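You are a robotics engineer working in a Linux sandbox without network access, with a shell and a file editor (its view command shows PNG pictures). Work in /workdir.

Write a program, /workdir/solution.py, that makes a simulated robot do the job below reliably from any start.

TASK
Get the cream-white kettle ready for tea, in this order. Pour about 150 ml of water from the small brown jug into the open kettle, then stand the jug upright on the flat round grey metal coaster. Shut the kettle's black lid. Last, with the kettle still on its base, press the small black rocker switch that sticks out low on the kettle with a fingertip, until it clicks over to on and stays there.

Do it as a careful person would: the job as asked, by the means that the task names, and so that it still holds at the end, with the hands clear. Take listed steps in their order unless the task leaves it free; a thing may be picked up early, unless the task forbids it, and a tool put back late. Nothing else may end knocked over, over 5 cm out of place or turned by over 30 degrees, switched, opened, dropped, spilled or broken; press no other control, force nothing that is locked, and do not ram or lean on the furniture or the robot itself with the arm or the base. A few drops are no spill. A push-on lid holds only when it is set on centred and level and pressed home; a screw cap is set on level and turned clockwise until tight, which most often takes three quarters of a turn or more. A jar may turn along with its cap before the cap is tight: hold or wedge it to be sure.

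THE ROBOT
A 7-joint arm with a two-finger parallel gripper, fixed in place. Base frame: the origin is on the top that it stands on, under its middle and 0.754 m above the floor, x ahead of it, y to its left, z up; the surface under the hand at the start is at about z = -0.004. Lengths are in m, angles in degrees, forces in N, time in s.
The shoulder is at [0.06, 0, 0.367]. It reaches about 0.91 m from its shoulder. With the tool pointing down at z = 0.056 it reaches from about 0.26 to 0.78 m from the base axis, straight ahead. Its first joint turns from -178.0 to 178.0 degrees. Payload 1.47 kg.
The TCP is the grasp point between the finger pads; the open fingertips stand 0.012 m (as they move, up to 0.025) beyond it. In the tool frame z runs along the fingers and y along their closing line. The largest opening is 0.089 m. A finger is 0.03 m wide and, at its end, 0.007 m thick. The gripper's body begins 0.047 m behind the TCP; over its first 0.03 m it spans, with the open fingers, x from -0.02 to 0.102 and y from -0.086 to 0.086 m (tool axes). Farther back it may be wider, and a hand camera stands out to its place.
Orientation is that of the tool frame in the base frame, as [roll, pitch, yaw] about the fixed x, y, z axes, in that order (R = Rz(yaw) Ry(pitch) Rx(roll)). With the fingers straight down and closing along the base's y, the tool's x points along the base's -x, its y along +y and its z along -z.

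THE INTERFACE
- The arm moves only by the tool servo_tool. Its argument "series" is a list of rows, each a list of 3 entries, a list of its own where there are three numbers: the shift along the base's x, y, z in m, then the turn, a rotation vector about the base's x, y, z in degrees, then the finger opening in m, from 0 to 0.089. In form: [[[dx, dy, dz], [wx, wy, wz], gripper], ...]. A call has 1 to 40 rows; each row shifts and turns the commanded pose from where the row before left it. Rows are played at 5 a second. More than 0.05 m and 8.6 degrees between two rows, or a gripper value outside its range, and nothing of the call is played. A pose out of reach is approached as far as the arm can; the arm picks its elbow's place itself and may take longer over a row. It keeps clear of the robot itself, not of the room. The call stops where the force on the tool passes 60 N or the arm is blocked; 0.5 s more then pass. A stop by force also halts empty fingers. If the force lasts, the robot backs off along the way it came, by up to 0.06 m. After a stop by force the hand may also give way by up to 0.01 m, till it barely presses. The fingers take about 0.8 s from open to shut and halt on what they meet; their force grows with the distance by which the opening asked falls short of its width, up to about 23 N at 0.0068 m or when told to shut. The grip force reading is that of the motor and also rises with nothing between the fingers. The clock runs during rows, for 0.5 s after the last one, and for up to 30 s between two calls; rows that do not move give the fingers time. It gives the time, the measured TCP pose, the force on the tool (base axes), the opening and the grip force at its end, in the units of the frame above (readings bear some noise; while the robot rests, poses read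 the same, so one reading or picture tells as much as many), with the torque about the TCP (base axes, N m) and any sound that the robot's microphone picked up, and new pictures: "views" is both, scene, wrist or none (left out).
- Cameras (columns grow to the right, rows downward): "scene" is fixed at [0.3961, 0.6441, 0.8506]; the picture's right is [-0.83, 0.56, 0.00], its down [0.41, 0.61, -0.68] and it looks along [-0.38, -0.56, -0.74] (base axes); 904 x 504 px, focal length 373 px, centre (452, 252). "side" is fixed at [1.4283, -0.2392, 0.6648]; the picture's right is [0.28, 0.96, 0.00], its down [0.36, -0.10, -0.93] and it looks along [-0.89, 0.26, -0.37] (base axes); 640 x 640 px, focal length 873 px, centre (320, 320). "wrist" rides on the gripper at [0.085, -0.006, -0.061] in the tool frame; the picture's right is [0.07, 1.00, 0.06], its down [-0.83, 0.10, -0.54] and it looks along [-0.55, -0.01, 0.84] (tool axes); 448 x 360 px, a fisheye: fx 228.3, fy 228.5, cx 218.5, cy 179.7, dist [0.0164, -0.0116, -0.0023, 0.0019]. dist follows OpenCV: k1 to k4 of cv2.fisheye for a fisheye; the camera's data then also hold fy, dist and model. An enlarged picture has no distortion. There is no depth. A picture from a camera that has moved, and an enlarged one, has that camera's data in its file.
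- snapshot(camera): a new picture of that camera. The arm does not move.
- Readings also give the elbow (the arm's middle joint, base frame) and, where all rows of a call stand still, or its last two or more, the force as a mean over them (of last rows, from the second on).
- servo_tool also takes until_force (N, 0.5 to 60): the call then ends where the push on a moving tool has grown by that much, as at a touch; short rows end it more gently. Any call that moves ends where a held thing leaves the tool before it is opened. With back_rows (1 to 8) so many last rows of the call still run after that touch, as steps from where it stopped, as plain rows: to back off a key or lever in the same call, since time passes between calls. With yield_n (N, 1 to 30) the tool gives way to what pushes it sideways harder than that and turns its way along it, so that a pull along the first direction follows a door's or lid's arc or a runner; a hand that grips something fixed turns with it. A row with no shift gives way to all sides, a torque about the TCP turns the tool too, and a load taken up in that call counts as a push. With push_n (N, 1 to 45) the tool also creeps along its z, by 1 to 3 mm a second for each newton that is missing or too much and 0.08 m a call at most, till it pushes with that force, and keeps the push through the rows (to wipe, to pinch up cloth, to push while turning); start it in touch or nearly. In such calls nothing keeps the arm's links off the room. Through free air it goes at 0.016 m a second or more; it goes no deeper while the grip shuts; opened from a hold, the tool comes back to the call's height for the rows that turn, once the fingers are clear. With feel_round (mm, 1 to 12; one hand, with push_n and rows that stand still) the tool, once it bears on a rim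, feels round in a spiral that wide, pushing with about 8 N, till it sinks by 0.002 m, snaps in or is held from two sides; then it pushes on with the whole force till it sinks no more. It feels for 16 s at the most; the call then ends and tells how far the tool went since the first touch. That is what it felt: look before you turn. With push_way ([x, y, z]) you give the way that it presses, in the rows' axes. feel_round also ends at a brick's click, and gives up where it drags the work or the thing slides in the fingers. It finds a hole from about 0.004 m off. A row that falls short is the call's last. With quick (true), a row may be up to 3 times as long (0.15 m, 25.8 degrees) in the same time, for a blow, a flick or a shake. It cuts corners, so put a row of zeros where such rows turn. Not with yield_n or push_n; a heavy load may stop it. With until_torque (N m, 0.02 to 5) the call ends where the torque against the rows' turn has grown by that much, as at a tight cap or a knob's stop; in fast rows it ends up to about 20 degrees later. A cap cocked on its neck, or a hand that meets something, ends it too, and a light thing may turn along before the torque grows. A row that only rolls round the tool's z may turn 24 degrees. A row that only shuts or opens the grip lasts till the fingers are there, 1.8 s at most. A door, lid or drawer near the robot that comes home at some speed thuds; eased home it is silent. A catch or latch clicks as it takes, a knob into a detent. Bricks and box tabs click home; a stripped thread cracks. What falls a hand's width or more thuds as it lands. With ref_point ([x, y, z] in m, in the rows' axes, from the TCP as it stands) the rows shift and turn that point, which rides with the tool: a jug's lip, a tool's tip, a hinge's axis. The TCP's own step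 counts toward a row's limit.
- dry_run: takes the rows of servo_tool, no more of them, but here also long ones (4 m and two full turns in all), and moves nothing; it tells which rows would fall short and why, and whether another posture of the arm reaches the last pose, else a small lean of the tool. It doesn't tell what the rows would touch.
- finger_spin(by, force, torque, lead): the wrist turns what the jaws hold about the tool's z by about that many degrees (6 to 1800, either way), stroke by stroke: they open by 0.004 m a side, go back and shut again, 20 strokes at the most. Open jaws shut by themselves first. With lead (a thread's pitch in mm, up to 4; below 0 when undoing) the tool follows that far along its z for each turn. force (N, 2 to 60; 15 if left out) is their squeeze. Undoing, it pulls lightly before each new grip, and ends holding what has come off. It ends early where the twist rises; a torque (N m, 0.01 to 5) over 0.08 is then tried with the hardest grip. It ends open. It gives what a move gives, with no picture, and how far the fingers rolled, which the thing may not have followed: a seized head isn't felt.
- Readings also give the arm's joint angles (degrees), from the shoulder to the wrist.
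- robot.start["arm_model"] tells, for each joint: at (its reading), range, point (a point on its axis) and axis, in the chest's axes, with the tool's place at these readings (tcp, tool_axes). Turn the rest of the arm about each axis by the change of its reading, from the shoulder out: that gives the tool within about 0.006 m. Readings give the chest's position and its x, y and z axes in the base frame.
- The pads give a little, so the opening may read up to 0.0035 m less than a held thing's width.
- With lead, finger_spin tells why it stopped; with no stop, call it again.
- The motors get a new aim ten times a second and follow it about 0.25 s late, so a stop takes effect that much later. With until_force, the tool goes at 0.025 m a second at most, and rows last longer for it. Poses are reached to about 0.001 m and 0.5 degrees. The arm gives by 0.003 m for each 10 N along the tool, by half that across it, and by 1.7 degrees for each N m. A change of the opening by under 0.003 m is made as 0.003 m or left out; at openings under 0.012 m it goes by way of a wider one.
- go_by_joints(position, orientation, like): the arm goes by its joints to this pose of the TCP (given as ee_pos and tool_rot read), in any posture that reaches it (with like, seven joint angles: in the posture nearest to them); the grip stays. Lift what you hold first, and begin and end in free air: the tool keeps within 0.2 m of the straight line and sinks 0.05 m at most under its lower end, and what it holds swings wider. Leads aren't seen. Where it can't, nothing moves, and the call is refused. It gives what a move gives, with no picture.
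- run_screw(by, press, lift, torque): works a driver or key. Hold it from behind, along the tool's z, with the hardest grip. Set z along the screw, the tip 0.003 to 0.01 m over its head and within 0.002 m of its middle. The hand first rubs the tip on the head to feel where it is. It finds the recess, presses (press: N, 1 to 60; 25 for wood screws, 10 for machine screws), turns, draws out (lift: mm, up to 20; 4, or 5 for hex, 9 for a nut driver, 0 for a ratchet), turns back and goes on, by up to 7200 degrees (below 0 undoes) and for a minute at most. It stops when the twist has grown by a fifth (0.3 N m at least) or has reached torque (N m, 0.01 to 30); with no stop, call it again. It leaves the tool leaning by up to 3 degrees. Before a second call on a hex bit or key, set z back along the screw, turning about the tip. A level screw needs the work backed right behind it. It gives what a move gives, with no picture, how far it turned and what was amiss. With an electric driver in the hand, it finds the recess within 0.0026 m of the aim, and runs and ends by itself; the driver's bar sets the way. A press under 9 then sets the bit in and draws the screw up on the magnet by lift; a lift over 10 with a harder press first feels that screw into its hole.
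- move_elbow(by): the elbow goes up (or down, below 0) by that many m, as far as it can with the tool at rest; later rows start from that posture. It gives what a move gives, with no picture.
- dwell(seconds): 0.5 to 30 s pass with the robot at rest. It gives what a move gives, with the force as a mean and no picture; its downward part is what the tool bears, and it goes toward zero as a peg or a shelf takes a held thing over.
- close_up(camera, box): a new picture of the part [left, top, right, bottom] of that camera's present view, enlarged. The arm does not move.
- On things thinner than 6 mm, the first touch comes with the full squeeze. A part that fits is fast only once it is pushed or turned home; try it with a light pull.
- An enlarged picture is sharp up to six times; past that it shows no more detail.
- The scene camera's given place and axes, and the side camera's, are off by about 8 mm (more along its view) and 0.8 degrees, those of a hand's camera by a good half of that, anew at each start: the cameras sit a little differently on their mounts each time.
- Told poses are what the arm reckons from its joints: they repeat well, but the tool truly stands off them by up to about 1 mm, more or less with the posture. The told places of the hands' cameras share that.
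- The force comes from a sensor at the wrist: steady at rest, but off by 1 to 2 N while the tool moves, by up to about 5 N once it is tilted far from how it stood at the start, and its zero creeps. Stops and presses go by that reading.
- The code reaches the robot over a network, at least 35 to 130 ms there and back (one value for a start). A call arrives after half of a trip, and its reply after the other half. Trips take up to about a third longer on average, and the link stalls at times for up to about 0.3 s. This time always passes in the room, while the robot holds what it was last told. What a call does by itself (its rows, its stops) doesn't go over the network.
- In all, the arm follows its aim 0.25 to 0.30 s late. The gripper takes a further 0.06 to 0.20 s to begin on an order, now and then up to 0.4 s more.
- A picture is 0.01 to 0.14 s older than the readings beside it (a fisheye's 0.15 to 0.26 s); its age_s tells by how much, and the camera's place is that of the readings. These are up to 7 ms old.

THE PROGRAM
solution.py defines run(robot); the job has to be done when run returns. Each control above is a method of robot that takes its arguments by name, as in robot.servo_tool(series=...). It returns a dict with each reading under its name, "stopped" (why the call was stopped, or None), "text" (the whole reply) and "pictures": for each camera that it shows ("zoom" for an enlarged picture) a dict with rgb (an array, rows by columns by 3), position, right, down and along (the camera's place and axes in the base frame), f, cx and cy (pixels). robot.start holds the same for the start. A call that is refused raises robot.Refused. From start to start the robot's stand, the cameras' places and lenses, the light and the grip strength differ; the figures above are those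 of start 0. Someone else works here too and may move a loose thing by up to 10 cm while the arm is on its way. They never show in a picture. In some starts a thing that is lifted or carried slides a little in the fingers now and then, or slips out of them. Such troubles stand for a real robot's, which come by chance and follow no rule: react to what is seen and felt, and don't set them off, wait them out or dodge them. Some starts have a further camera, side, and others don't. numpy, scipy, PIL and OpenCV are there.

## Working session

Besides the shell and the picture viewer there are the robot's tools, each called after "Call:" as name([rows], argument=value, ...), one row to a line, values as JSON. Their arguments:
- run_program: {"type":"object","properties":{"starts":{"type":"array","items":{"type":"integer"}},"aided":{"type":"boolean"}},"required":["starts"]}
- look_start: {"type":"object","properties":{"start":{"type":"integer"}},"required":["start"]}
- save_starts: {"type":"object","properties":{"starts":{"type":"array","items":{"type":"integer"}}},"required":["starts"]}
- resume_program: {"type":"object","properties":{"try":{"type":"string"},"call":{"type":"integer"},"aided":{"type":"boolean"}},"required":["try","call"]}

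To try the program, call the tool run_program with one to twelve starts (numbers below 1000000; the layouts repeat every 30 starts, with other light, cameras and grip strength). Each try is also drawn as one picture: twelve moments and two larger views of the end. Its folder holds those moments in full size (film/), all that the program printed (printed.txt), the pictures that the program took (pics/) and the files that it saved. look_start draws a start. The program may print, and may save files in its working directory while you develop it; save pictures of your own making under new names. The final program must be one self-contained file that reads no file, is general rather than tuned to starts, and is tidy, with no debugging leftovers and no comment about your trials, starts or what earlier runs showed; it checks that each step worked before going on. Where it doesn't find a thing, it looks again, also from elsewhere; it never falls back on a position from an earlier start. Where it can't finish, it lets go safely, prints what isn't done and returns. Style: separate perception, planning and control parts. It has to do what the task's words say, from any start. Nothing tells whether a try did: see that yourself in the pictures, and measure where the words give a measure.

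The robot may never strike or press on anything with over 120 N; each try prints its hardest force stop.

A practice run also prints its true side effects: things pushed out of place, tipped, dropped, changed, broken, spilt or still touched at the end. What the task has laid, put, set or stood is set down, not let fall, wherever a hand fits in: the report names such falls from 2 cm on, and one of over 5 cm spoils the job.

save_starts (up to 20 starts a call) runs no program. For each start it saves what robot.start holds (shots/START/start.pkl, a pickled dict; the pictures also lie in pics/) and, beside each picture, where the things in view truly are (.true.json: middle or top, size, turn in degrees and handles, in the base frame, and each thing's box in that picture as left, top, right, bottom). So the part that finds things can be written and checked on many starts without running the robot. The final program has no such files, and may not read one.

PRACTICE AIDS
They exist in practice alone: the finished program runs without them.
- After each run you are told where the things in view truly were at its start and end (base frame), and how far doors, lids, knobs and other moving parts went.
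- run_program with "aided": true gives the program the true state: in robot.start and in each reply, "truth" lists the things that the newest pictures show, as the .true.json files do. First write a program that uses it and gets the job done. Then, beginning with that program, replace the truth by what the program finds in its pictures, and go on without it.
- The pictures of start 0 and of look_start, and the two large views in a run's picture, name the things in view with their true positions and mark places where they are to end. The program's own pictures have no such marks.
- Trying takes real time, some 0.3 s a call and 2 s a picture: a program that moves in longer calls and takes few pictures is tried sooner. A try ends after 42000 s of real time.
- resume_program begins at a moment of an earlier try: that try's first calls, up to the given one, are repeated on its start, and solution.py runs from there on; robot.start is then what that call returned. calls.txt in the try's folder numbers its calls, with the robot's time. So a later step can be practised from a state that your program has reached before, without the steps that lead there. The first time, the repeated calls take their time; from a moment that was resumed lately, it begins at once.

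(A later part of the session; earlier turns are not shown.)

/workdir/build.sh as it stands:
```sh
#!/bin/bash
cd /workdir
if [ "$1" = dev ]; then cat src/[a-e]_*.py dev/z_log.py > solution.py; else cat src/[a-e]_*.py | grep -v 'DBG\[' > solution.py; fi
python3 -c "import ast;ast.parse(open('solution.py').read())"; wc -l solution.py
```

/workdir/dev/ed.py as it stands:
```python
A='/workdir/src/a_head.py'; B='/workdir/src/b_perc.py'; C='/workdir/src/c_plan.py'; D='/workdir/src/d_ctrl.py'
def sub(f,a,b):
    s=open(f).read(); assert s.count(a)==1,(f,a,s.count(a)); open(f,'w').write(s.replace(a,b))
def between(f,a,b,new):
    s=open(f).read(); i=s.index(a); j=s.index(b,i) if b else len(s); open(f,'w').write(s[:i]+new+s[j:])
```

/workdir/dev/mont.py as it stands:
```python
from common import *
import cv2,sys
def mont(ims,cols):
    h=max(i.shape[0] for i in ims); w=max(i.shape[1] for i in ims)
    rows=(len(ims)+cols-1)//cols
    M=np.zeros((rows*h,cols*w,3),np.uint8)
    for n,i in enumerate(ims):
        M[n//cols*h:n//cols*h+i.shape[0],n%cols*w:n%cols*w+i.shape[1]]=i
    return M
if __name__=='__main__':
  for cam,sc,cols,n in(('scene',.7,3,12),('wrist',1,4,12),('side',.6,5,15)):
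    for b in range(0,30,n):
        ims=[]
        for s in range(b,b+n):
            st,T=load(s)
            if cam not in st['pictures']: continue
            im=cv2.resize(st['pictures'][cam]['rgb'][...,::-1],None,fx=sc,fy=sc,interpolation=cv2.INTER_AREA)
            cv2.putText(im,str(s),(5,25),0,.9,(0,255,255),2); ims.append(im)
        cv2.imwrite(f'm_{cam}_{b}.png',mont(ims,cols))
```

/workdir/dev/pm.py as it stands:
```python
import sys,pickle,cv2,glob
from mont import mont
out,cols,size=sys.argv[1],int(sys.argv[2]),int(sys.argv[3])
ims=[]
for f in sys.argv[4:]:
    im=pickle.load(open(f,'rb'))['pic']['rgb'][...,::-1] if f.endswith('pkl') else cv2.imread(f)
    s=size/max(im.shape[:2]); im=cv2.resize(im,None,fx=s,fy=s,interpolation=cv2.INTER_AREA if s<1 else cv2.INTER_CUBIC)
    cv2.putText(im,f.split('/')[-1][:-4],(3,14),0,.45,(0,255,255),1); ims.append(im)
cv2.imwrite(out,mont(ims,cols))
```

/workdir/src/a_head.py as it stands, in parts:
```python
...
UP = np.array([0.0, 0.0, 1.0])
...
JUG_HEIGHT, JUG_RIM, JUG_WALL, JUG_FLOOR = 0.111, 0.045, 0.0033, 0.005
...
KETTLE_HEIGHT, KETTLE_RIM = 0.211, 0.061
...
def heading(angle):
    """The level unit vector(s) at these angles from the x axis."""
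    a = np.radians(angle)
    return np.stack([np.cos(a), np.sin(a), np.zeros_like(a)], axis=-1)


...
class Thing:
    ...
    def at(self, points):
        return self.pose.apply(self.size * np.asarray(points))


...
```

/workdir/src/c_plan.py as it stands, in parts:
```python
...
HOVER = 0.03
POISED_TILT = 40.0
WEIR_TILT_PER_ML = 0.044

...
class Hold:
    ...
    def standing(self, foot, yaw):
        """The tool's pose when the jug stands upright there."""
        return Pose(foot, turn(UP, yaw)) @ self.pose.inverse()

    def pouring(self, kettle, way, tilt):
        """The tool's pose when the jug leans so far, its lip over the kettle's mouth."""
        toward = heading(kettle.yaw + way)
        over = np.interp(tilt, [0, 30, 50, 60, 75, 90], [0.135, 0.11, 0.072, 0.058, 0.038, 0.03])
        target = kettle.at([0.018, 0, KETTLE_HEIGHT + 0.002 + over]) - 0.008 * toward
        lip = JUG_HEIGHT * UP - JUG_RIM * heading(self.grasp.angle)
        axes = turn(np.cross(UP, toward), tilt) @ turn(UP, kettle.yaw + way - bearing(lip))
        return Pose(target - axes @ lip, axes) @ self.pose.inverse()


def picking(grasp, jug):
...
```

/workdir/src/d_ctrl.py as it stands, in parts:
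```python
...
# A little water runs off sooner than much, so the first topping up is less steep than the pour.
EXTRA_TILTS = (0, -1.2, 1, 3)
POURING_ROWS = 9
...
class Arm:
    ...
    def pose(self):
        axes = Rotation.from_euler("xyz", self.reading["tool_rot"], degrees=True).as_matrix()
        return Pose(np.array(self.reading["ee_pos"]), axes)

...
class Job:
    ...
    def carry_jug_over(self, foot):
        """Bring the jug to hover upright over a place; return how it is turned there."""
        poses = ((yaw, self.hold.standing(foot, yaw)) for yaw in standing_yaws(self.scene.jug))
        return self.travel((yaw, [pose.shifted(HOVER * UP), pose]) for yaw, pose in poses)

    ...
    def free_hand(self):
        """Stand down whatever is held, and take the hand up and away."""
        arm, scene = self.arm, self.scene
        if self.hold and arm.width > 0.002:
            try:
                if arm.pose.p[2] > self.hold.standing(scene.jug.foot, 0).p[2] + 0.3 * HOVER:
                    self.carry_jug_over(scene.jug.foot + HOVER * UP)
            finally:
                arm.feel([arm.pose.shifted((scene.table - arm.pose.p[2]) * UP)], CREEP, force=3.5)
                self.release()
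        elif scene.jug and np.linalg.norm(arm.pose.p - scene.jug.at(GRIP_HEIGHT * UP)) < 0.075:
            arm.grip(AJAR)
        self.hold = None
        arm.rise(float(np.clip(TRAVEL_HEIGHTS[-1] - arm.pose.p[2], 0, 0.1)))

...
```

```bash
cd /workdir; cat runs/015_start125/calls.txt | tail -22; python3 dev/pm.py dev/v.png 5 380 runs/015_start125/f[0-9]*.png
```

```text
44 51.4 s snapshot
45 53.5 s servo_tool
46 54.5 s dwell
47 54.6 s snapshot
48 54.8 s close_up
49 57.3 s servo_tool
50 57.4 s close_up
51 57.5 s close_up
52 57.6 s close_up
53 57.8 s close_up
54 58.0 s close_up
55 58.1 s close_up
56 58.3 s close_up
57 58.4 s close_up
58 58.5 s close_up
59 58.6 s close_up
60 61.1 s servo_tool
61 61.2 s close_up
62 61.3 s close_up
63 61.5 s close_up
64 63.7 s servo_tool
65 63.8 s close_up
```

View /workdir/dev/v.png

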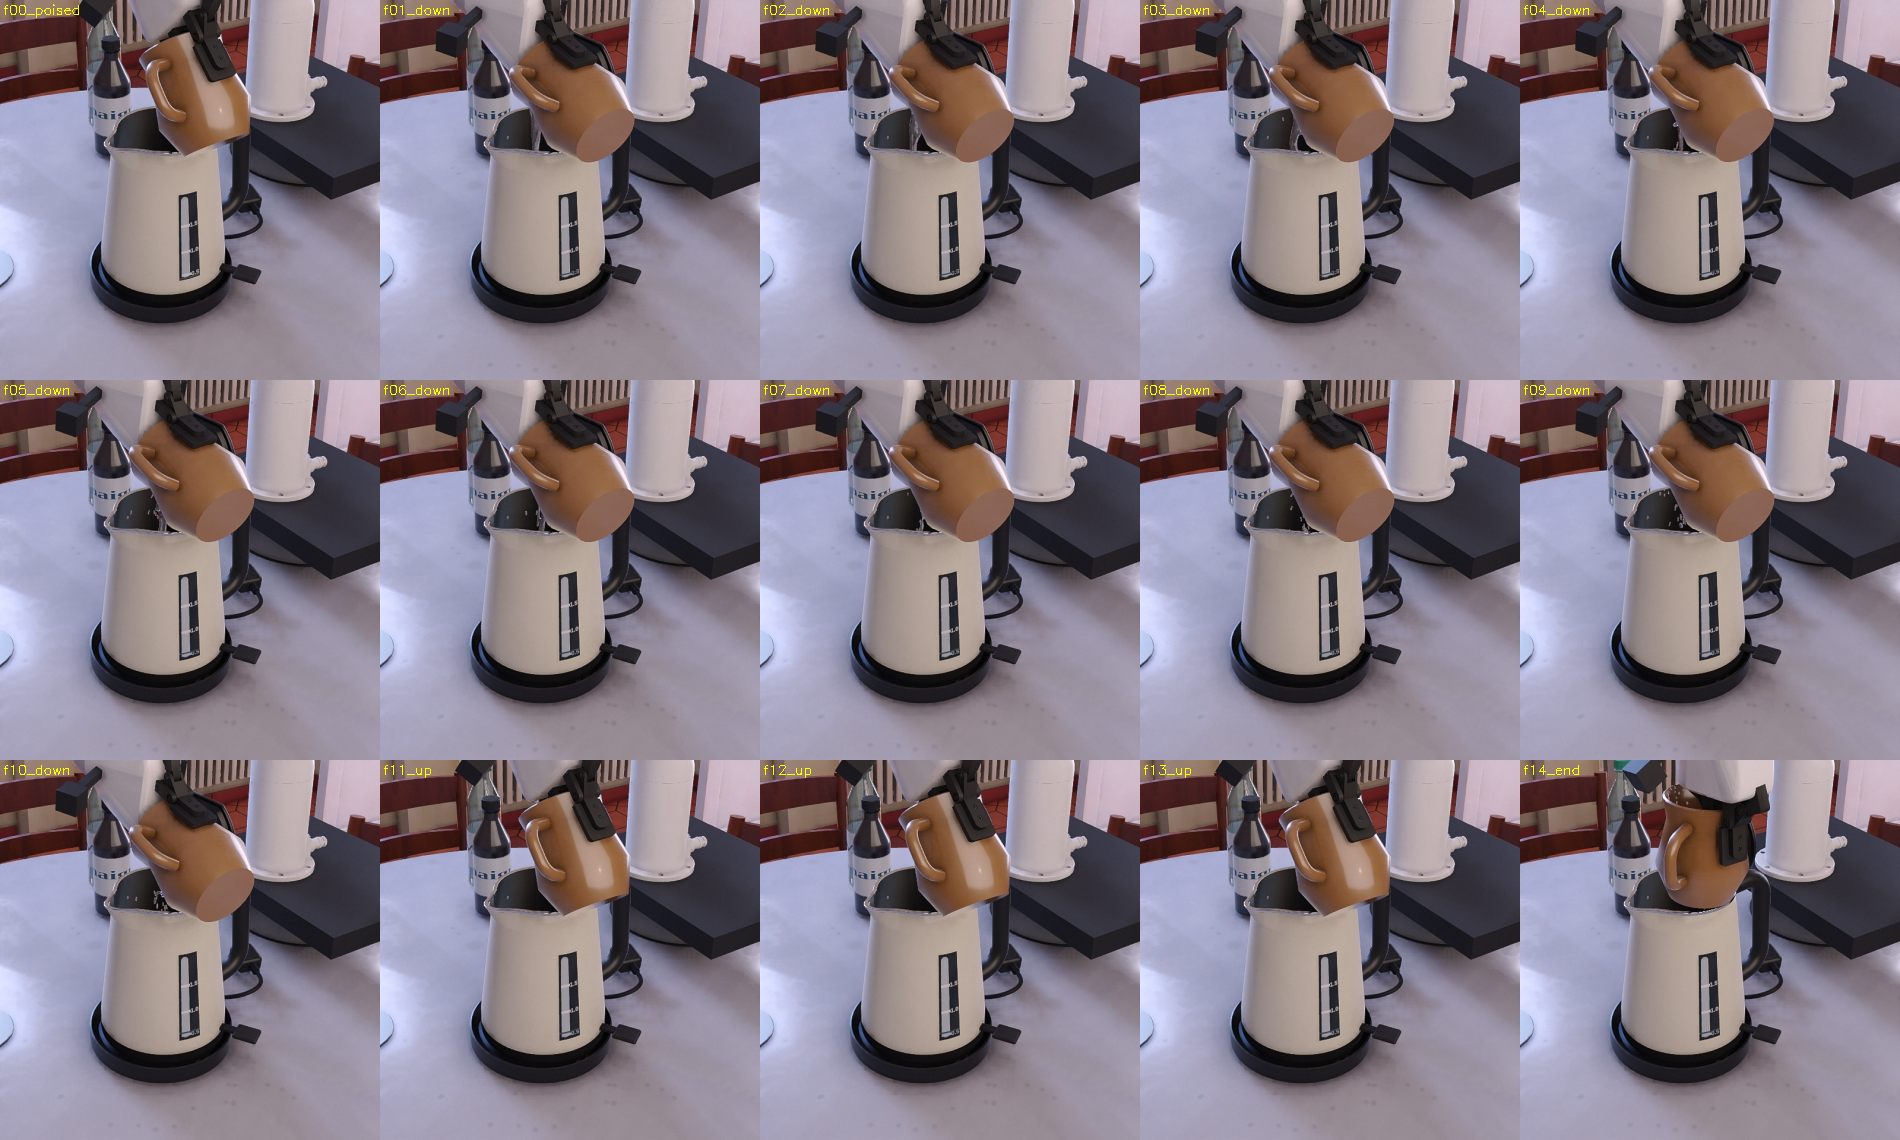

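```bash
cd /workdir; python3 -c "
import cv2,numpy as np,glob
f=sorted(glob.glob('runs/015_start125/f[0-9]*.png')); a=cv2.imread(f[0]); b=cv2.imread(f[-1]); print(a.shape)
h,w=a.shape[:2]
cr=[cv2.resize(cv2.imread(f[i])[int(.1*h):int(.5*h),int(.22*w):int(.7*w)],(600,500),interpolation=cv2.INTER_CUBIC) for i in (1,2,3,5,9)]
d=np.clip(128+4*(b.astype(int)-a),0,255).astype(np.uint8)
cr.append(cv2.resize(d,(600,500)))
cv2.imwrite('dev/v.png',np.vstack([np.hstack(cr[:3]),np.hstack(cr[3:])]))
"; ls runs/014_start125/film runs/015_start125/film
```

```text
(640, 640, 3)
runs/014_start125/film:
00_0s.png
01_11s.png
02_25s.png
03_30s.png
04_44s.png
05_61s.png
06_76s.png
07_89s.png
08_105s.png
09_113s.png
10_131s.png
11_140s.png

runs/015_start125/film:
00_0s.png
01_6s.png
02_11s.png
03_19s.png
04_25s.png
05_30s.png
06_38s.png
07_44s.png
08_50s.png
09_57s.png
10_64s.png
11_64s.png
```

View /workdir/dev/v.png

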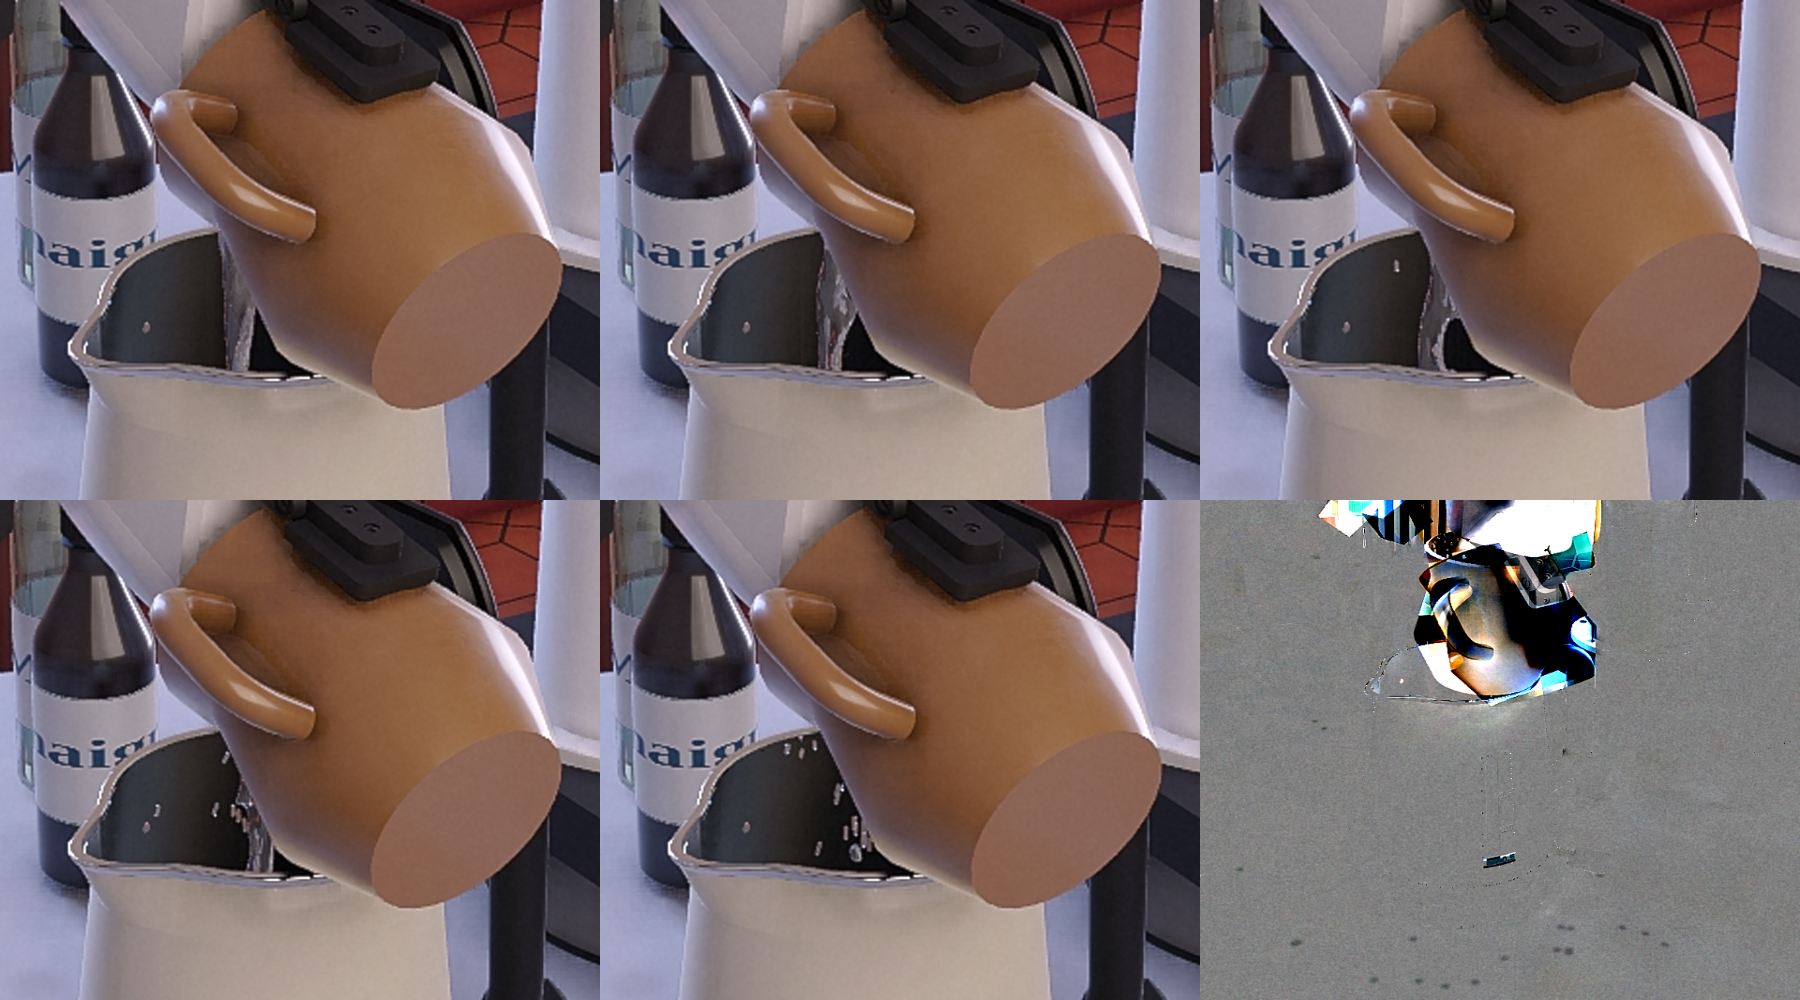

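```bash
cd /workdir; cp -r src dev/src_v4; cd dev; cat > e_20.py <<'EOF'
from ed import *
between(C,'''        """The tool's pose when the jug leans so far, its lip over the kettle's mouth."""''','''        lip = JUG_HEIGHT''','''        """The tool's pose when the jug leans so far, its lip over the kettle's mouth.

        The lip goes past the mouth's middle, since a thin stream bends back under the jug.
        """
        toward = heading(kettle.yaw + way)
        over = np.interp(tilt, [0, 30, 50, 60, 75, 90], [0.135, 0.11, 0.072, 0.058, 0.038, 0.03])
        past = np.interp(tilt, [0, 45, 55, 70], [-0.008, 0.022, 0.022, 0.012])
        target = kettle.at([0.018, 0, KETTLE_HEIGHT + 0.002 + over]) + past * toward
''')
sub(D,'EXTRA_TILTS = (0, -1.2, 1, 3)','EXTRA_TILTS = (0, -0.8, 1, 3)')
sub(C,'WEIR_TILT_PER_ML = 0.044','WEIR_TILT_PER_ML = 0.046')
sub(D,'''            try:
                if arm.pose.p[2] > self.hold.standing(scene.jug.foot, 0).p[2] + 0.3 * HOVER:
                    self.carry_jug_over(scene.jug.foot + HOVER * UP)
''','''            lift = arm.pose.p[2] - self.hold.standing(scene.jug.foot, 0).p[2]
            try:
                if lift > 0.3 * HOVER:
                    self.carry_jug_over(scene.jug.foot + np.clip(lift - HOVER, 0, HOVER) * UP)
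''')
EOF
python3 e_20.py; cat m1.py; grep -h -o 'water_in_jug [0-9.]*' ../runs/01[234]*/dev.txt | awk '{printf "%d ",$2}'
```

```text
# kinematic mock: runs the job with true places, no pictures
from S import *
import traceback
class Mock:
    class Refused(Exception): pass
    def __init__(s,st): s.start=st; s.K=Kinematics(st); s.q=np.array(st['joint angles']); s.w=.089; s.rows=0; s.sw=0; s.pose=s.K.forward(s.q)[0]
    def rep(s,**k): return dict(ee_pos=s.pose.p,tool_rot=Rotation.from_matrix(s.pose.R).as_euler('xyz',degrees=True),gripper_width=s.w,contact_force=[0,0,0],text='',**{'joint angles':s.q,'stopped':None,**k})
    def dry_run(s,series): return dict(text='')
    def dwell(s,seconds): return s.rep()
    def go_by_joints(s,position,orientation,like): s.q=np.array(like); s.pose=s.K.forward(s.q)[0]; s.sw+=1; LOG.append('swing'); return s.rep()
    def servo_tool(s,series,until_force=None):
        for d,w,g in series:
            s.pose=Pose(s.pose.p+d,turn(w,1)@s.pose.R); q=s.K.solve(s.pose,s.q); s.rows+=1
            s.q=q; lw=s.K.leeway(q)
            if lw<.9 and LOG[-1:]!=['LIM']: LOG.append('LIM')
            if g==0 and s.w>0.02 and s.pose.p[2]<.1: s.w=.0111
            elif g>0 or (not J.hold and s.w!=.0111): s.w=g
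            if until_force==3.5 and s.pose.p[2]<J.scene.table+.086: return s.rep(stopped='touch')
        s.n6=getattr(s,'n6',0)+(until_force==6)
        return s.rep(**({'heard':'click'} if until_force==10 or (until_force==6 and s.n6==3) else {}))
def mock(s,perturb=None):
    global J,LOG
    st,T=load(s); r=Mock(st); J=Job(r); t=true_scene(T); LOG=[]; t0=time.time()
    if perturb: perturb(t)
    from unittest.mock import MagicMock; J.look=lambda:MagicMock(); J.arm.close_up=lambda b:None; J.scene.confirm=lambda a,b:True; J.check_kettle=lambda v:None; J.scene.table=t.table
    G=Job.travel.__globals__
    G.update(sight_jug_rim=lambda v,p:Sighting(None,0,1,p,0),find_handle=lambda v,j:j.yaw,fit_held_jug=lambda v,t,h,s:h,coaster_shows=lambda *a:True,fit_kettle=lambda v,g,l:g,kettle_likeness=lambda *a:1,fit_switch=lambda v,k:k,base_shows=lambda *a:True,kettle_shows=lambda *a:True,disregard_jug=lambda *a:None,lip_in_sight=lambda v,t,h,s:h.p[2]>.078)
    tv=J.travel
    def travel(w,touching=None):
        c=tv(w,touching)
        if isinstance(c,Grasp): LOG.append(f'g{c.angle},{c.side}')
        elif isinstance(c,np.ndarray): o=t.kettle.yaw+120; LOG.append(f'sw lean{np.degrees(np.arccos(-c[2,2])):.0f} way{wrap(bearing(-c[:,2])-o):.0f} yaw{wrap(bearing(c[:,0])-o):.0f} q{r.q.round().astype(int)}')
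        elif not isinstance(c,Pose): LOG.append(round(c) if abs(c-round(c))<1e-9 and isinstance(c,int) else f'y{c-J.scene.jug.yaw:.0f}')
        else: LOG.append('v')
        return c
    J.travel=travel
    try:
        J.look_at(t.jug.foot,.55,-4); J.study_kettle(t.kettle,[]); J.look_at(t.coaster.foot,.44,12); J.scene.coaster=t.coaster; J.study_jug(t.jug)
        J.tip_jug(78); J.put_jug_on_coaster(); J.stand_jug_on_coaster(); J.shut_lid(); J.press_switch()
    except Trouble as e: LOG.append('TROUBLE '+str(e)+str([f.name for f in traceback.extract_tb(e.__traceback__)][1:3]))
    print(s,r.rows,f'{time.time()-t0:.0f}s',*LOG,flush=True)
if __name__=='__main__':
    for s in (map(int,sys.argv[1:]) if sys.argv[1:] else range(40)): mock(s)
238 71 264 105 228 69 211 41 237 71 223 55 245 90 230 70 253 94 249 85 239 72 225 57 258 108 223 73 241 240 122 67 227 78 247 100 257 105 229 78 257 104 265 113 247 98 251 108 228 82 259 98 222 222 73 242 85 227 148 86 247 248 105 259 174 112 230 76 217 60 272 122 227 77 213 61 263 106 
```

```bash
cd /workdir/dev; nproc; (for a in "0 1 2 3 4 5 6 7 8 9" "10 11 12 13 14 15 16 17 18 19" "20 21 22 23 24 25 26 27 28 29" "30 31 32 33 34 35 36 37 38 39"; do OMP_NUM_THREADS=1 python3 m1.py $a & done; wait) 2>&1 | sort -n | sed 's/ v//g' | cut -c1-110
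```

```text
2
0 88 1s swing g60,-1 TROUBLE the hand doesn't bear the jug['tip_jug', 'pick_up_jug']
1 106 1s g60,-1 TROUBLE the hand doesn't bear the jug['tip_jug', 'pick_up_jug']
2 94 1s swing g60,-1 TROUBLE the hand doesn't bear the jug['tip_jug', 'pick_up_jug']
3 102 3s swing swing g95,-1 TROUBLE the hand doesn't bear the jug['tip_jug', 'pick_up_jug']
4 119 1s g60,-1 TROUBLE the hand doesn't bear the jug['tip_jug', 'pick_up_jug']
5 105 1s g60,-1 TROUBLE the hand doesn't bear the jug['tip_jug', 'pick_up_jug']
6 107 1s g60,-1 TROUBLE the hand doesn't bear the jug['tip_jug', 'pick_up_jug']
7 107 1s g60,-1 TROUBLE the hand doesn't bear the jug['tip_jug', 'pick_up_jug']
8 84 0s swing g60,-1 TROUBLE the hand doesn't bear the jug['tip_jug', 'pick_up_jug']
9 101 0s g60,-1 TROUBLE the hand doesn't bear the jug['tip_jug', 'pick_up_jug']
10 106 1s g60,-1 TROUBLE the hand doesn't bear the jug['tip_jug', 'pick_up_jug']
11 102 1s swing g60,-1 TROUBLE the hand doesn't bear the jug['tip_jug', 'pick_up_jug']
12 96 1s swing g60,-1 TROUBLE the hand doesn't bear the jug['tip_jug', 'pick_up_jug']
13 91 1s swing g60,-1 TROUBLE the hand doesn't bear the jug['tip_jug', 'pick_up_jug']
14 91 1s swing g60,-1 TROUBLE the hand doesn't bear the jug['tip_jug', 'pick_up_jug']
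15 92 1s swing g60,-1 TROUBLE the hand doesn't bear the jug['tip_jug', 'pick_up_jug']
16 91 1s swing g60,-1 TROUBLE the hand doesn't bear the jug['tip_jug', 'pick_up_jug']
17 107 1s g60,-1 TROUBLE the hand doesn't bear the jug['tip_jug', 'pick_up_jug']
18 104 1s g60,-1 TROUBLE the hand doesn't bear the jug['tip_jug', 'pick_up_jug']
19 127 4s swing g130,-1 TROUBLE the hand doesn't bear the jug['tip_jug', 'pick_up_jug']
20 104 1s g60,-1 TROUBLE the hand doesn't bear the jug['tip_jug', 'pick_up_jug']
21 120 1s swing g60,-1 TROUBLE the hand doesn't bear the jug['tip_jug', 'pick_up_jug']
22 95 1s swing g60,-1 TROUBLE the hand doesn't bear the jug['tip_jug', 'pick_up_jug']
23 105 1s g60,-1 TROUBLE the hand doesn't bear the jug['tip_jug', 'pick_up_jug']
24 95 1s swing g60,-1 TROUBLE the hand doesn't bear the jug['tip_jug', 'pick_up_jug']
25 107 1s g60,-1 TROUBLE the hand doesn't bear the jug['tip_jug', 'pick_up_jug']
26 113 1s swing swing g60,-1 TROUBLE the hand doesn't bear the jug['tip_jug', 'pick_up_jug']
27 103 1s g60,-1 TROUBLE the hand doesn't bear the jug['tip_jug', 'pick_up_jug']
28 111 1s g60,-1 TROUBLE the hand doesn't bear the jug['tip_jug', 'pick_up_jug']
29 105 1s g60,-1 TROUBLE the hand doesn't bear the jug['tip_jug', 'pick_up_jug']
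30 106 1s g60,-1 TROUBLE the hand doesn't bear the jug['tip_jug', 'pick_up_jug']
31 106 1s g60,-1 TROUBLE the hand doesn't bear the jug['tip_jug', 'pick_up_jug']
32 115 9s swing swing g-60,1 TROUBLE the hand doesn't bear the jug['tip_jug', 'pick_up_jug']
33 115 2s swing g95,-1 TROUBLE the hand doesn't bear the jug['tip_jug', 'pick_up_jug']
34 99 3s swing swing g130,-1 TROUBLE the hand doesn't bear the jug['tip_jug', 'pick_up_jug']
35 105 0s g60,-1 TROUBLE the hand doesn't bear the jug['tip_jug', 'pick_up_jug']
36 107 0s g60,-1 TROUBLE the hand doesn't bear the jug['tip_jug', 'pick_up_jug']
37 88 0s swing g60,-1 TROUBLE the hand doesn't bear the jug['tip_jug', 'pick_up_jug']
38 103 0s g60,-1 TROUBLE the hand doesn't bear the jug['tip_jug', 'pick_up_jug']
39 100 0s g60,-1 TROUBLE the hand doesn't bear the jug['tip_jug', 'pick_up_jug']
```

```bash
cd /workdir/dev; sed -i 's/contact_force=\[0,0,0\]/contact_force=[0,0,-4*bool(J.hold)]/' m1.py; (for a in "$(seq 0 19)" "$(seq 20 39)"; do OMP_NUM_THREADS=1 python3 m1.py $a & done; wait) 2>&1 | sort -n | sed 's/ v//g; s/ sw lean.*//' | cut -c1-110
```

```text
0 411 1s swing g60,-1 -90 y0 0
1 431 1s g60,-1 -90 y0 0 swing
2 426 1s swing g60,-1 -90 y-30 0
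3 427 2s swing swing g95,-1 -90 y0 0 swing
4 450 2s g60,-1 -90 y-30 0
5 426 1s g60,-1 -90 y0 0
6 429 1s g60,-1 -90 y0 0
7 434 1s g60,-1 -90 y0 0
8 402 1s swing g60,-1 -90 y0 0
9 422 1s g60,-1 -90 y0 0
10 432 1s g60,-1 -90 y0 0
11 431 2s swing g60,-1 -90 y-30 0 swing
12 426 1s swing g60,-1 -90 y0 0
13 418 1s swing g60,-1 -90 y0 0 swing
14 420 1s swing g60,-1 -90 y0 0
15 414 1s swing g60,-1 -90 y0 0
16 418 1s swing g60,-1 -90 y0 0
17 434 1s g60,-1 -90 y0 0
18 425 1s g60,-1 -90 y0 0
19 451 3s swing g130,-1 -90 y0 0 swing
20 431 1s g60,-1 -90 y0 0
21 439 2s swing g60,-1 -90 y-30 0
22 423 1s swing g60,-1 -90 y0 0
23 422 1s g60,-1 -90 y0 0
24 423 1s swing g60,-1 -90 y0 0
25 433 1s g60,-1 -90 y0 0
26 419 2s swing swing g60,-1 -90 y0 LIM swing swing swing 0 swing
27 427 1s g60,-1 -90 y0 0
28 432 2s g60,-1 -90 y-30 0
29 423 1s g60,-1 -90 y0 0
30 429 1s g60,-1 -90 y0 0
31 423 1s g60,-1 -90 y-30 0 swing
32 435 5s swing swing g-60,1 90 y0 0
33 440 2s swing g95,-1 -90 y0 0 swing
34 411 4s swing swing g130,-1 -90 y0 swing swing 0 swing
35 426 1s g60,-1 -90 y0 0
36 428 1s g60,-1 -90 y-30 swing 0
37 415 1s swing g60,-1 -90 y0 0
38 421 1s g60,-1 -90 y0 0
39 421 1s g60,-1 -90 y0 0
```

```bash
cd /workdir; ./build.sh dev
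```

```text
1543 solution.py
```

Call:
run_program(starts=[134,110,125,117,121,122,123,124,139,146,127,138])

```text
start 134: the program ran to its end; ended at 139 s after 97 calls; force stops 0; side effects: none; picture: runs/016_start134/film.png
truly, at the start (base frame, m): stoneware jug middle [0.549, 0.264, 0.055], turned -161.0 degrees; kettle middle [0.34, 0.154, 0.113], turned -174.0 degrees; coaster middle [0.595, 0.038, 0.001], turned -178.0 degrees; kettle lid middle [0.318, 0.151, 0.272], turned to 81.8 degrees (shut 0.0, open 82.0); kettle switch middle [0.306, 0.248, 0.037], turned to 0.0 degrees (shut 0.0, open 14.0)
truly, at the end (base frame, m): stoneware jug middle [0.579, 0.032, 0.059], turned -158.0 degrees; kettle middle [0.34, 0.154, 0.113], turned -175.0 degrees; coaster middle [0.595, 0.038, 0.001], turned -178.0 degrees; kettle lid middle [0.368, 0.156, 0.214], turned to -0.0 degrees (shut 0.0, open 82.0); kettle switch middle [0.307, 0.247, 0.028], turned to 14.0 degrees (shut 0.0, open 14.0); kettle base middle [0.375, 0.154, 0.011], turned -176.0 degrees; kettle base cord middle [0.283, 0.077, 0.009]; kettle base plug middle [0.169, 0.094, 0.021], turned 167.0 degrees; vinegar bottle cap middle [0.28, -0.155, 0.193], turned 129.0 degrees; vinegar bottle middle [0.28, -0.155, 0.098], turned 129.0 degrees
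truly, parts that move: kettle lid turns from 0 (shut) to 82 (open) degrees: 81.8 at the start, -0 to 81.8 on the way, -0 at the end; kettle switch turns from 0 (shut) to 14 (open) degrees: 0 at the start, 0 to 14 on the way, 14 at the end
Poured about 154 ml.
All done.

start 110: the program ran to its end; ended at 146 s after 99 calls; force stops 0; side effects: none; picture: runs/016_start110/film.png
truly, at the start (base frame, m): stoneware jug middle [0.365, 0.455, 0.053], turned -133.0 degrees; kettle middle [0.254, 0.26, 0.111], turned -137.0 degrees; coaster middle [0.525, 0.363, -0.001], turned -152.0 degrees; kettle lid middle [0.238, 0.245, 0.27], turned to 82.0 degrees (shut 0.0, open 82.0); kettle switch middle [0.171, 0.314, 0.035], turned to 0.0 degrees (shut 0.0, open 14.0)
truly, at the end (base frame, m): stoneware jug middle [0.513, 0.349, 0.057], turned -132.0 degrees; kettle middle [0.254, 0.261, 0.111], turned -137.0 degrees; coaster middle [0.525, 0.363, -0.001], turned -152.0 degrees; kettle lid middle [0.274, 0.28, 0.212], turned to -0.0 degrees (shut 0.0, open 82.0); kettle switch middle [0.172, 0.314, 0.026], turned to 14.0 degrees (shut 0.0, open 14.0); kettle base middle [0.272, 0.282, 0.009], turned -139.0 degrees; kettle base cord middle [0.247, 0.153, 0.007]; kettle base plug middle [0.142, 0.084, 0.019], turned -158.0 degrees
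truly, parts that move: kettle lid turns from 0 (shut) to 82 (open) degrees: 82 at the start, -0 to 82 on the way, -0 at the end; kettle switch turns from 0 (shut) to 14 (open) degrees: 0 at the start, 0 to 14 on the way, 14 at the end
Poured about 142 ml.
All done.

start 125: the program ran to its end; ended at 142 s after 98 calls; force stops 0; side effects: none; picture: runs/016_start125/film.png
truly, at the start (base frame, m): stoneware jug middle [0.554, 0.257, 0.055], turned 172.0 degrees; kettle middle [0.336, 0.157, 0.113], turned -176.0 degrees; coaster middle [0.575, 0.034, 0.001], turned -160.0 degrees; kettle lid middle [0.314, 0.155, 0.272], turned to 81.8 degrees (shut 0.0, open 82.0); kettle switch middle [0.305, 0.252, 0.037], turned to 0.0 degrees (shut 0.0, open 14.0); vinegar bottle cap middle [0.269, -0.163, 0.193], turned 129.0 degrees
truly, at the end (base frame, m): stoneware jug middle [0.559, 0.036, 0.059], turned 173.0 degrees; kettle middle [0.336, 0.157, 0.113], turned -176.0 degrees; coaster middle [0.575, 0.034, 0.001], turned -160.0 degrees; kettle lid middle [0.364, 0.159, 0.214], turned to -0.0 degrees (shut 0.0, open 82.0); kettle switch middle [0.305, 0.251, 0.028], turned to 14.0 degrees (shut 0.0, open 14.0); kettle base middle [0.37, 0.16, 0.011], turned -177.0 degrees; kettle base plug middle [0.196, 0.108, 0.021], turned 170.0 degrees; kettle base cord middle [0.292, 0.085, 0.01]; vinegar bottle cap middle [0.269, -0.163, 0.193], turned 129.0 degrees
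truly, parts that move: kettle lid turns from 0 (shut) to 82 (open) degrees: 81.8 at the start, -0 to 81.8 on the way, -0 at the end; kettle switch turns from 0 (shut) to 14 (open) degrees: 0 at the start, 0 to 14 on the way, 14 at the end
Poured about 148 ml.
All done.

start 117: the program ran to its end; ended at 145 s after 99 calls; force stops 0; side effects: none; picture: runs/016_start117/film.png
truly, at the start (base frame, m): stoneware jug middle [0.344, 0.481, 0.046], turned -140.0 degrees; kettle middle [0.239, 0.26, 0.105], turned -140.0 degrees; coaster middle [0.51, 0.306, -0.007], turned -147.0 degrees; kettle lid middle [0.221, 0.245, 0.263], turned to 81.9 degrees (shut 0.0, open 82.0); kettle switch middle [0.159, 0.319, 0.029], turned to 0.0 degrees (shut 0.0, open 14.0); vinegar bottle cap middle [0.354, -0.063, 0.184], turned 174.0 degrees; mint cordial bottle cap middle [0.329, -0.187, 0.219], turned -145.0 degrees; vinegar bottle middle [0.354, -0.063, 0.09], turned 174.0 degrees
truly, at the end (base frame, m): stoneware jug middle [0.498, 0.294, 0.05], turned -138.0 degrees; kettle middle [0.239, 0.26, 0.105], turned -140.0 degrees; coaster middle [0.51, 0.306, -0.007], turned -147.0 degrees; kettle lid middle [0.26, 0.277, 0.205], turned to -0.0 degrees (shut 0.0, open 82.0); kettle switch middle [0.159, 0.318, 0.019], turned to 14.0 degrees (shut 0.0, open 14.0); kettle base middle [0.258, 0.277, 0.002], turned -139.0 degrees; kettle base cord middle [0.244, 0.142, 0.0]; kettle base plug middle [0.172, 0.07, 0.012], turned -132.0 degrees; vinegar bottle cap middle [0.354, -0.063, 0.184], turned 174.0 degrees
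truly, parts that move: kettle lid turns from 0 (shut) to 82 (open) degrees: 81.9 at the start, -0 to 81.9 on the way, -0 at the end; kettle switch turns from 0 (shut) to 14 (open) degrees: 0 at the start, 0 to 14 on the way, 14 at the end
Poured about 152 ml.
All done.

start 121: the program ran to its end; ended at 151 s after 105 calls; force stops 0; side effects: none; picture: runs/016_start121/film.png
truly, at the start (base frame, m): stoneware jug middle [0.245, -0.433, 0.052], turned 117.0 degrees; kettle middle [0.038, -0.317, 0.111], turned 134.0 degrees; coaster middle [0.095, -0.588, -0.001], turned 122.0 degrees; kettle lid middle [0.023, -0.302, 0.269], turned to 81.8 degrees (shut 0.0, open 82.0); kettle switch middle [0.091, -0.233, 0.035], turned to 0.0 degrees (shut 0.0, open 14.0)
truly, at the end (base frame, m): stoneware jug middle [0.087, -0.575, 0.056], turned 119.0 degrees; kettle middle [0.038, -0.317, 0.111], turned 134.0 degrees; coaster middle [0.095, -0.588, -0.001], turned 122.0 degrees; kettle lid middle [0.057, -0.338, 0.212], turned to -0.0 degrees (shut 0.0, open 82.0); kettle switch middle [0.091, -0.234, 0.026], turned to 14.0 degrees (shut 0.0, open 14.0); kettle base middle [0.065, -0.339, 0.009], turned 132.0 degrees; kettle base cord middle [-0.061, -0.315, 0.007]; kettle base plug middle [-0.128, -0.218, 0.018], turned 119.0 degrees
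truly, parts that move: kettle lid turns from 0 (shut) to 82 (open) degrees: 81.8 at the start, -0 to 81.8 on the way, -0 at the end; kettle switch turns from 0 (shut) to 14 (open) degrees: 0 at the start, 0 to 14 on the way, 14 at the end
Poured about 168 ml.
All done.

start 122: the program ran to its end; ended at 149 s after 103 calls; force stops 0; side effects: none; picture: runs/016_start122/film.png
truly, at the start (base frame, m): stoneware jug middle [0.4, -0.332, 0.047], turned 156.0 degrees; kettle middle [0.147, -0.243, 0.105], turned 138.0 degrees; coaster middle [0.258, -0.49, -0.007], turned 129.0 degrees; kettle lid middle [0.13, -0.228, 0.263], turned to 81.8 degrees (shut 0.0, open 82.0); kettle switch middle [0.193, -0.154, 0.029], turned to 0.0 degrees (shut 0.0, open 14.0)
truly, at the end (base frame, m): stoneware jug middle [0.249, -0.478, 0.05], turned 125.0 degrees; kettle middle [0.147, -0.243, 0.105], turned 138.0 degrees; coaster middle [0.258, -0.49, -0.007], turned 129.0 degrees; kettle lid middle [0.167, -0.262, 0.206], turned to -0.0 degrees (shut 0.0, open 82.0); kettle switch middle [0.193, -0.156, 0.02], turned to 14.0 degrees (shut 0.0, open 14.0); kettle base middle [0.171, -0.268, 0.003], turned 138.0 degrees; kettle base cord middle [0.04, -0.261, 0.001]; kettle base plug middle [-0.04, -0.167, 0.013], turned 120.0 degrees; vinegar bottle cap middle [-0.146, -0.405, 0.185], turned 102.0 degrees
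truly, parts that move: kettle lid turns from 0 (shut) to 82 (open) degrees: 81.8 at the start, -0 to 81.8 on the way, -0 at the end; kettle switch turns from 0 (shut) to 14 (open) degrees: 0 at the start, 0 to 14 on the way, 14 at the end
Poured about 158 ml.
All done.

start 123: the program ran to its end; ended at 154 s after 103 calls; force stops 0; side effects: none; picture: runs/016_start123/film.png
truly, at the start (base frame, m): stoneware jug middle [0.259, -0.44, 0.053], turned 149.0 degrees; kettle middle [0.056, -0.339, 0.112], turned 129.0 degrees; coaster middle [0.154, -0.607, 0.0], turned 127.0 degrees; kettle lid middle [0.041, -0.322, 0.27], turned to 82.0 degrees (shut 0.0, open 82.0); kettle switch middle [0.116, -0.26, 0.036], turned to 0.0 degrees (shut 0.0, open 14.0); vinegar bottle cap middle [-0.255, -0.448, 0.192], turned 87.0 degrees; mint cordial bottle cap middle [-0.358, -0.42, 0.227], turned 143.0 degrees; vinegar bottle middle [-0.255, -0.448, 0.097], turned 87.0 degrees
truly, at the end (base frame, m): stoneware jug middle [0.14, -0.601, 0.057], turned 145.0 degrees; kettle middle [0.055, -0.339, 0.112], turned 129.0 degrees; coaster middle [0.154, -0.607, 0.0], turned 127.0 degrees; kettle lid middle [0.073, -0.361, 0.213], turned to -0.0 degrees (shut 0.0, open 82.0); kettle switch middle [0.114, -0.26, 0.027], turned to 14.0 degrees (shut 0.0, open 14.0); kettle base middle [0.073, -0.358, 0.01], turned 134.0 degrees; kettle base cord middle [-0.04, -0.343, 0.008]; kettle base plug middle [-0.092, -0.257, 0.019], turned 125.0 degrees; vinegar bottle cap middle [-0.255, -0.448, 0.192], turned 87.0 degrees
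truly, parts that move: kettle lid turns from 0 (shut) to 82 (open) degrees: 82 at the start, -0 to 82 on the way, -0 at the end; kettle switch turns from 0 (shut) to 14 (open) degrees: 0 at the start, 0 to 14 on the way, 14 at the end
Poured about 148 ml.
All done.

start 124: the program ran to its end; ended at 144 s after 98 calls; force stops 0; side effects: none; picture: runs/016_start124/film.png
truly, at the start (base frame, m): stoneware jug middle [0.493, -0.143, 0.049], turned 176.0 degrees; kettle middle [0.278, -0.207, 0.107], turned 178.0 degrees; coaster middle [0.508, -0.339, -0.005], turned -178.0 degrees; kettle lid middle [0.255, -0.206, 0.266], turned to 82.0 degrees (shut 0.0, open 82.0); kettle switch middle [0.258, -0.11, 0.031], turned to 0.0 degrees (shut 0.0, open 14.0)
truly, at the end (base frame, m): stoneware jug middle [0.494, -0.33, 0.052], turned 146.0 degrees; kettle middle [0.277, -0.207, 0.107], turned 178.0 degrees; coaster middle [0.508, -0.339, -0.005], turned -178.0 degrees; kettle lid middle [0.305, -0.208, 0.208], turned to -0.0 degrees (shut 0.0, open 82.0); kettle switch middle [0.258, -0.11, 0.022], turned to 14.0 degrees (shut 0.0, open 14.0); kettle base middle [0.303, -0.207, 0.005], turned 178.0 degrees; kettle base cord middle [0.199, -0.281, 0.003]; kettle base plug middle [0.076, -0.255, 0.014], turned 156.0 degrees
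truly, parts that move: kettle lid turns from 0 (shut) to 82 (open) degrees: 82 at the start, -0 to 82 on the way, -0 at the end; kettle switch turns from 0 (shut) to 14 (open) degrees: 0 at the start, 0 to 14 on the way, 14 at the end
Poured about 144 ml.
All done.

start 139: the program ran to its end; ended at 154 s after 104 calls; force stops 0; side effects: none; picture: runs/016_start139/film.png
truly, at the start (base frame, m): stoneware jug middle [0.341, 0.037, 0.051], turned -139.0 degrees; kettle middle [0.261, -0.205, 0.109], turned -130.0 degrees; coaster middle [0.505, -0.112, -0.003], turned -132.0 degrees; kettle lid middle [0.247, -0.221, 0.268], turned to 81.8 degrees (shut 0.0, open 82.0); kettle switch middle [0.171, -0.161, 0.033], turned to 0.0 degrees (shut 0.0, open 14.0); vinegar bottle cap middle [0.396, -0.499, 0.189], turned -128.0 degrees; mint cordial bottle cap middle [0.381, -0.627, 0.224], turned 162.0 degrees
truly, at the end (base frame, m): stoneware jug middle [0.489, -0.117, 0.055], turned -168.0 degrees; kettle middle [0.261, -0.204, 0.109], turned -130.0 degrees; coaster middle [0.505, -0.112, -0.003], turned -132.0 degrees; kettle lid middle [0.279, -0.183, 0.21], turned to -0.0 degrees (shut 0.0, open 82.0); kettle switch middle [0.172, -0.162, 0.024], turned to 14.0 degrees (shut 0.0, open 14.0); kettle base middle [0.276, -0.177, 0.007], turned -134.0 degrees; kettle base plug middle [0.196, -0.353, 0.017], turned -130.0 degrees; kettle base cord middle [0.269, -0.297, 0.005]; vinegar bottle cap middle [0.396, -0.499, 0.189], turned -128.0 degrees; vinegar bottle middle [0.396, -0.499, 0.094], turned -128.0 degrees
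truly, parts that move: kettle lid turns from 0 (shut) to 82 (open) degrees: 81.8 at the start, -0 to 81.8 on the way, -0 at the end; kettle switch turns from 0 (shut) to 14 (open) degrees: 0 at the start, 0 to 14 on the way, 14 at the end
Poured about 151 ml.
All done.

start 146: the program ran to its end; ended at 164 s after 106 calls; force stops 0; side effects: none; picture: runs/016_start146/film.png
truly, at the start (base frame, m): stoneware jug middle [0.335, 0.032, 0.055], turned -150.0 degrees; kettle middle [0.241, -0.198, 0.113], turned -136.0 degrees; coaster middle [0.49, -0.101, 0.001], turned -123.0 degrees; kettle lid middle [0.226, -0.213, 0.272], turned to 81.8 degrees (shut 0.0, open 82.0); kettle switch middle [0.157, -0.144, 0.037], turned to 0.0 degrees (shut 0.0, open 14.0); vinegar bottle cap middle [0.368, -0.528, 0.193], turned 148.0 degrees
truly, at the end (base frame, m): stoneware jug middle [0.474, -0.101, 0.059], turned -179.0 degrees; kettle middle [0.241, -0.198, 0.113], turned -136.0 degrees; coaster middle [0.491, -0.101, 0.001], turned -123.0 degrees; kettle lid middle [0.262, -0.179, 0.214], turned to -0.0 degrees (shut 0.0, open 82.0); kettle switch middle [0.158, -0.145, 0.028], turned to 14.0 degrees (shut 0.0, open 14.0); kettle base middle [0.265, -0.173, 0.011], turned -135.0 degrees; kettle base cord middle [0.265, -0.334, 0.009]; vinegar bottle cap middle [0.368, -0.528, 0.193], turned 148.0 degrees; vinegar bottle middle [0.368, -0.528, 0.098], turned 148.0 degrees
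truly, parts that move: kettle lid turns from 0 (shut) to 82 (open) degrees: 81.8 at the start, -0 to 81.8 on the way, -0 at the end; kettle switch turns from 0 (shut) to 14 (open) degrees: 0 at the start, 0 to 14 on the way, 14 at the end
Poured about 165 ml.
All done.

start 127: the program ran to its end; ended at 145 s after 100 calls; force stops 0; side effects: none; picture: runs/016_start127/film.png
truly, at the start (base frame, m): stoneware jug middle [0.545, 0.201, 0.053], turned -174.0 degrees; kettle middle [0.335, 0.094, 0.111], turned -178.0 degrees; coaster middle [0.576, -0.006, -0.001], turned -176.0 degrees; kettle lid middle [0.312, 0.093, 0.27], turned to 81.8 degrees (shut 0.0, open 82.0); kettle switch middle [0.307, 0.189, 0.035], turned to 0.0 degrees (shut 0.0, open 14.0); vinegar bottle cap middle [0.221, -0.228, 0.191], turned -180.0 degrees; mint cordial bottle cap middle [0.141, -0.364, 0.226], turned 136.0 degrees; vinegar bottle middle [0.221, -0.228, 0.096], turned -180.0 degrees
truly, at the end (base frame, m): stoneware jug middle [0.56, -0.009, 0.056], turned -174.0 degrees; kettle middle [0.335, 0.095, 0.111], turned -178.0 degrees; coaster middle [0.577, -0.006, -0.001], turned -176.0 degrees; kettle lid middle [0.362, 0.095, 0.212], turned to -0.0 degrees (shut 0.0, open 82.0); kettle switch middle [0.308, 0.189, 0.026], turned to 14.0 degrees (shut 0.0, open 14.0); kettle base middle [0.362, 0.099, 0.009], turned -178.0 degrees; kettle base cord middle [0.265, -0.001, 0.007]; kettle base plug middle [0.168, -0.018, 0.019], turned -166.0 degrees; vinegar bottle cap middle [0.221, -0.228, 0.191], turned -180.0 degrees
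truly, parts that move: kettle lid turns from 0 (shut) to 82 (open) degrees: 81.8 at the start, -0 to 81.8 on the way, -0 at the end; kettle switch turns from 0 (shut) to 14 (open) degrees: 0 at the start, 0 to 14 on the way, 14 at the end
Poured about 156 ml.
All done.

start 138: the program ran to its end; ended at 141 s after 98 calls; force stops 0; side effects: none; picture: runs/016_start138/film.png
truly, at the start (base frame, m): stoneware jug middle [0.589, 0.218, 0.05], turned 172.0 degrees; kettle middle [0.344, 0.141, 0.108], turned -176.0 degrees; coaster middle [0.622, 0.04, -0.004], turned 164.0 degrees; kettle lid middle [0.323, 0.139, 0.266], turned to 81.8 degrees (shut 0.0, open 82.0); kettle switch middle [0.314, 0.236, 0.032], turned to 0.0 degrees (shut 0.0, open 14.0)
truly, at the end (base frame, m): stoneware jug middle [0.605, 0.042, 0.053], turned 174.0 degrees; kettle middle [0.344, 0.141, 0.108], turned -176.0 degrees; coaster middle [0.622, 0.04, -0.004], turned 164.0 degrees; kettle lid middle [0.372, 0.142, 0.209], turned to -0.0 degrees (shut 0.0, open 82.0); kettle switch middle [0.315, 0.235, 0.023], turned to 14.0 degrees (shut 0.0, open 14.0); kettle base middle [0.378, 0.145, 0.006], turned -179.0 degrees; kettle base cord middle [0.283, 0.06, 0.004]; kettle base plug middle [0.18, 0.062, 0.015], turned 180.0 degrees; vinegar bottle cap middle [0.227, -0.189, 0.188], turned -155.0 degrees
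truly, parts that move: kettle lid turns from 0 (shut) to 82 (open) degrees: 81.8 at the start, -0 to 81.8 on the way, -0 at the end; kettle switch turns from 0 (shut) to 14 (open) degrees: 0 at the start, 0 to 14 on the way, 14 at the end
Poured about 152 ml.
All done.
```

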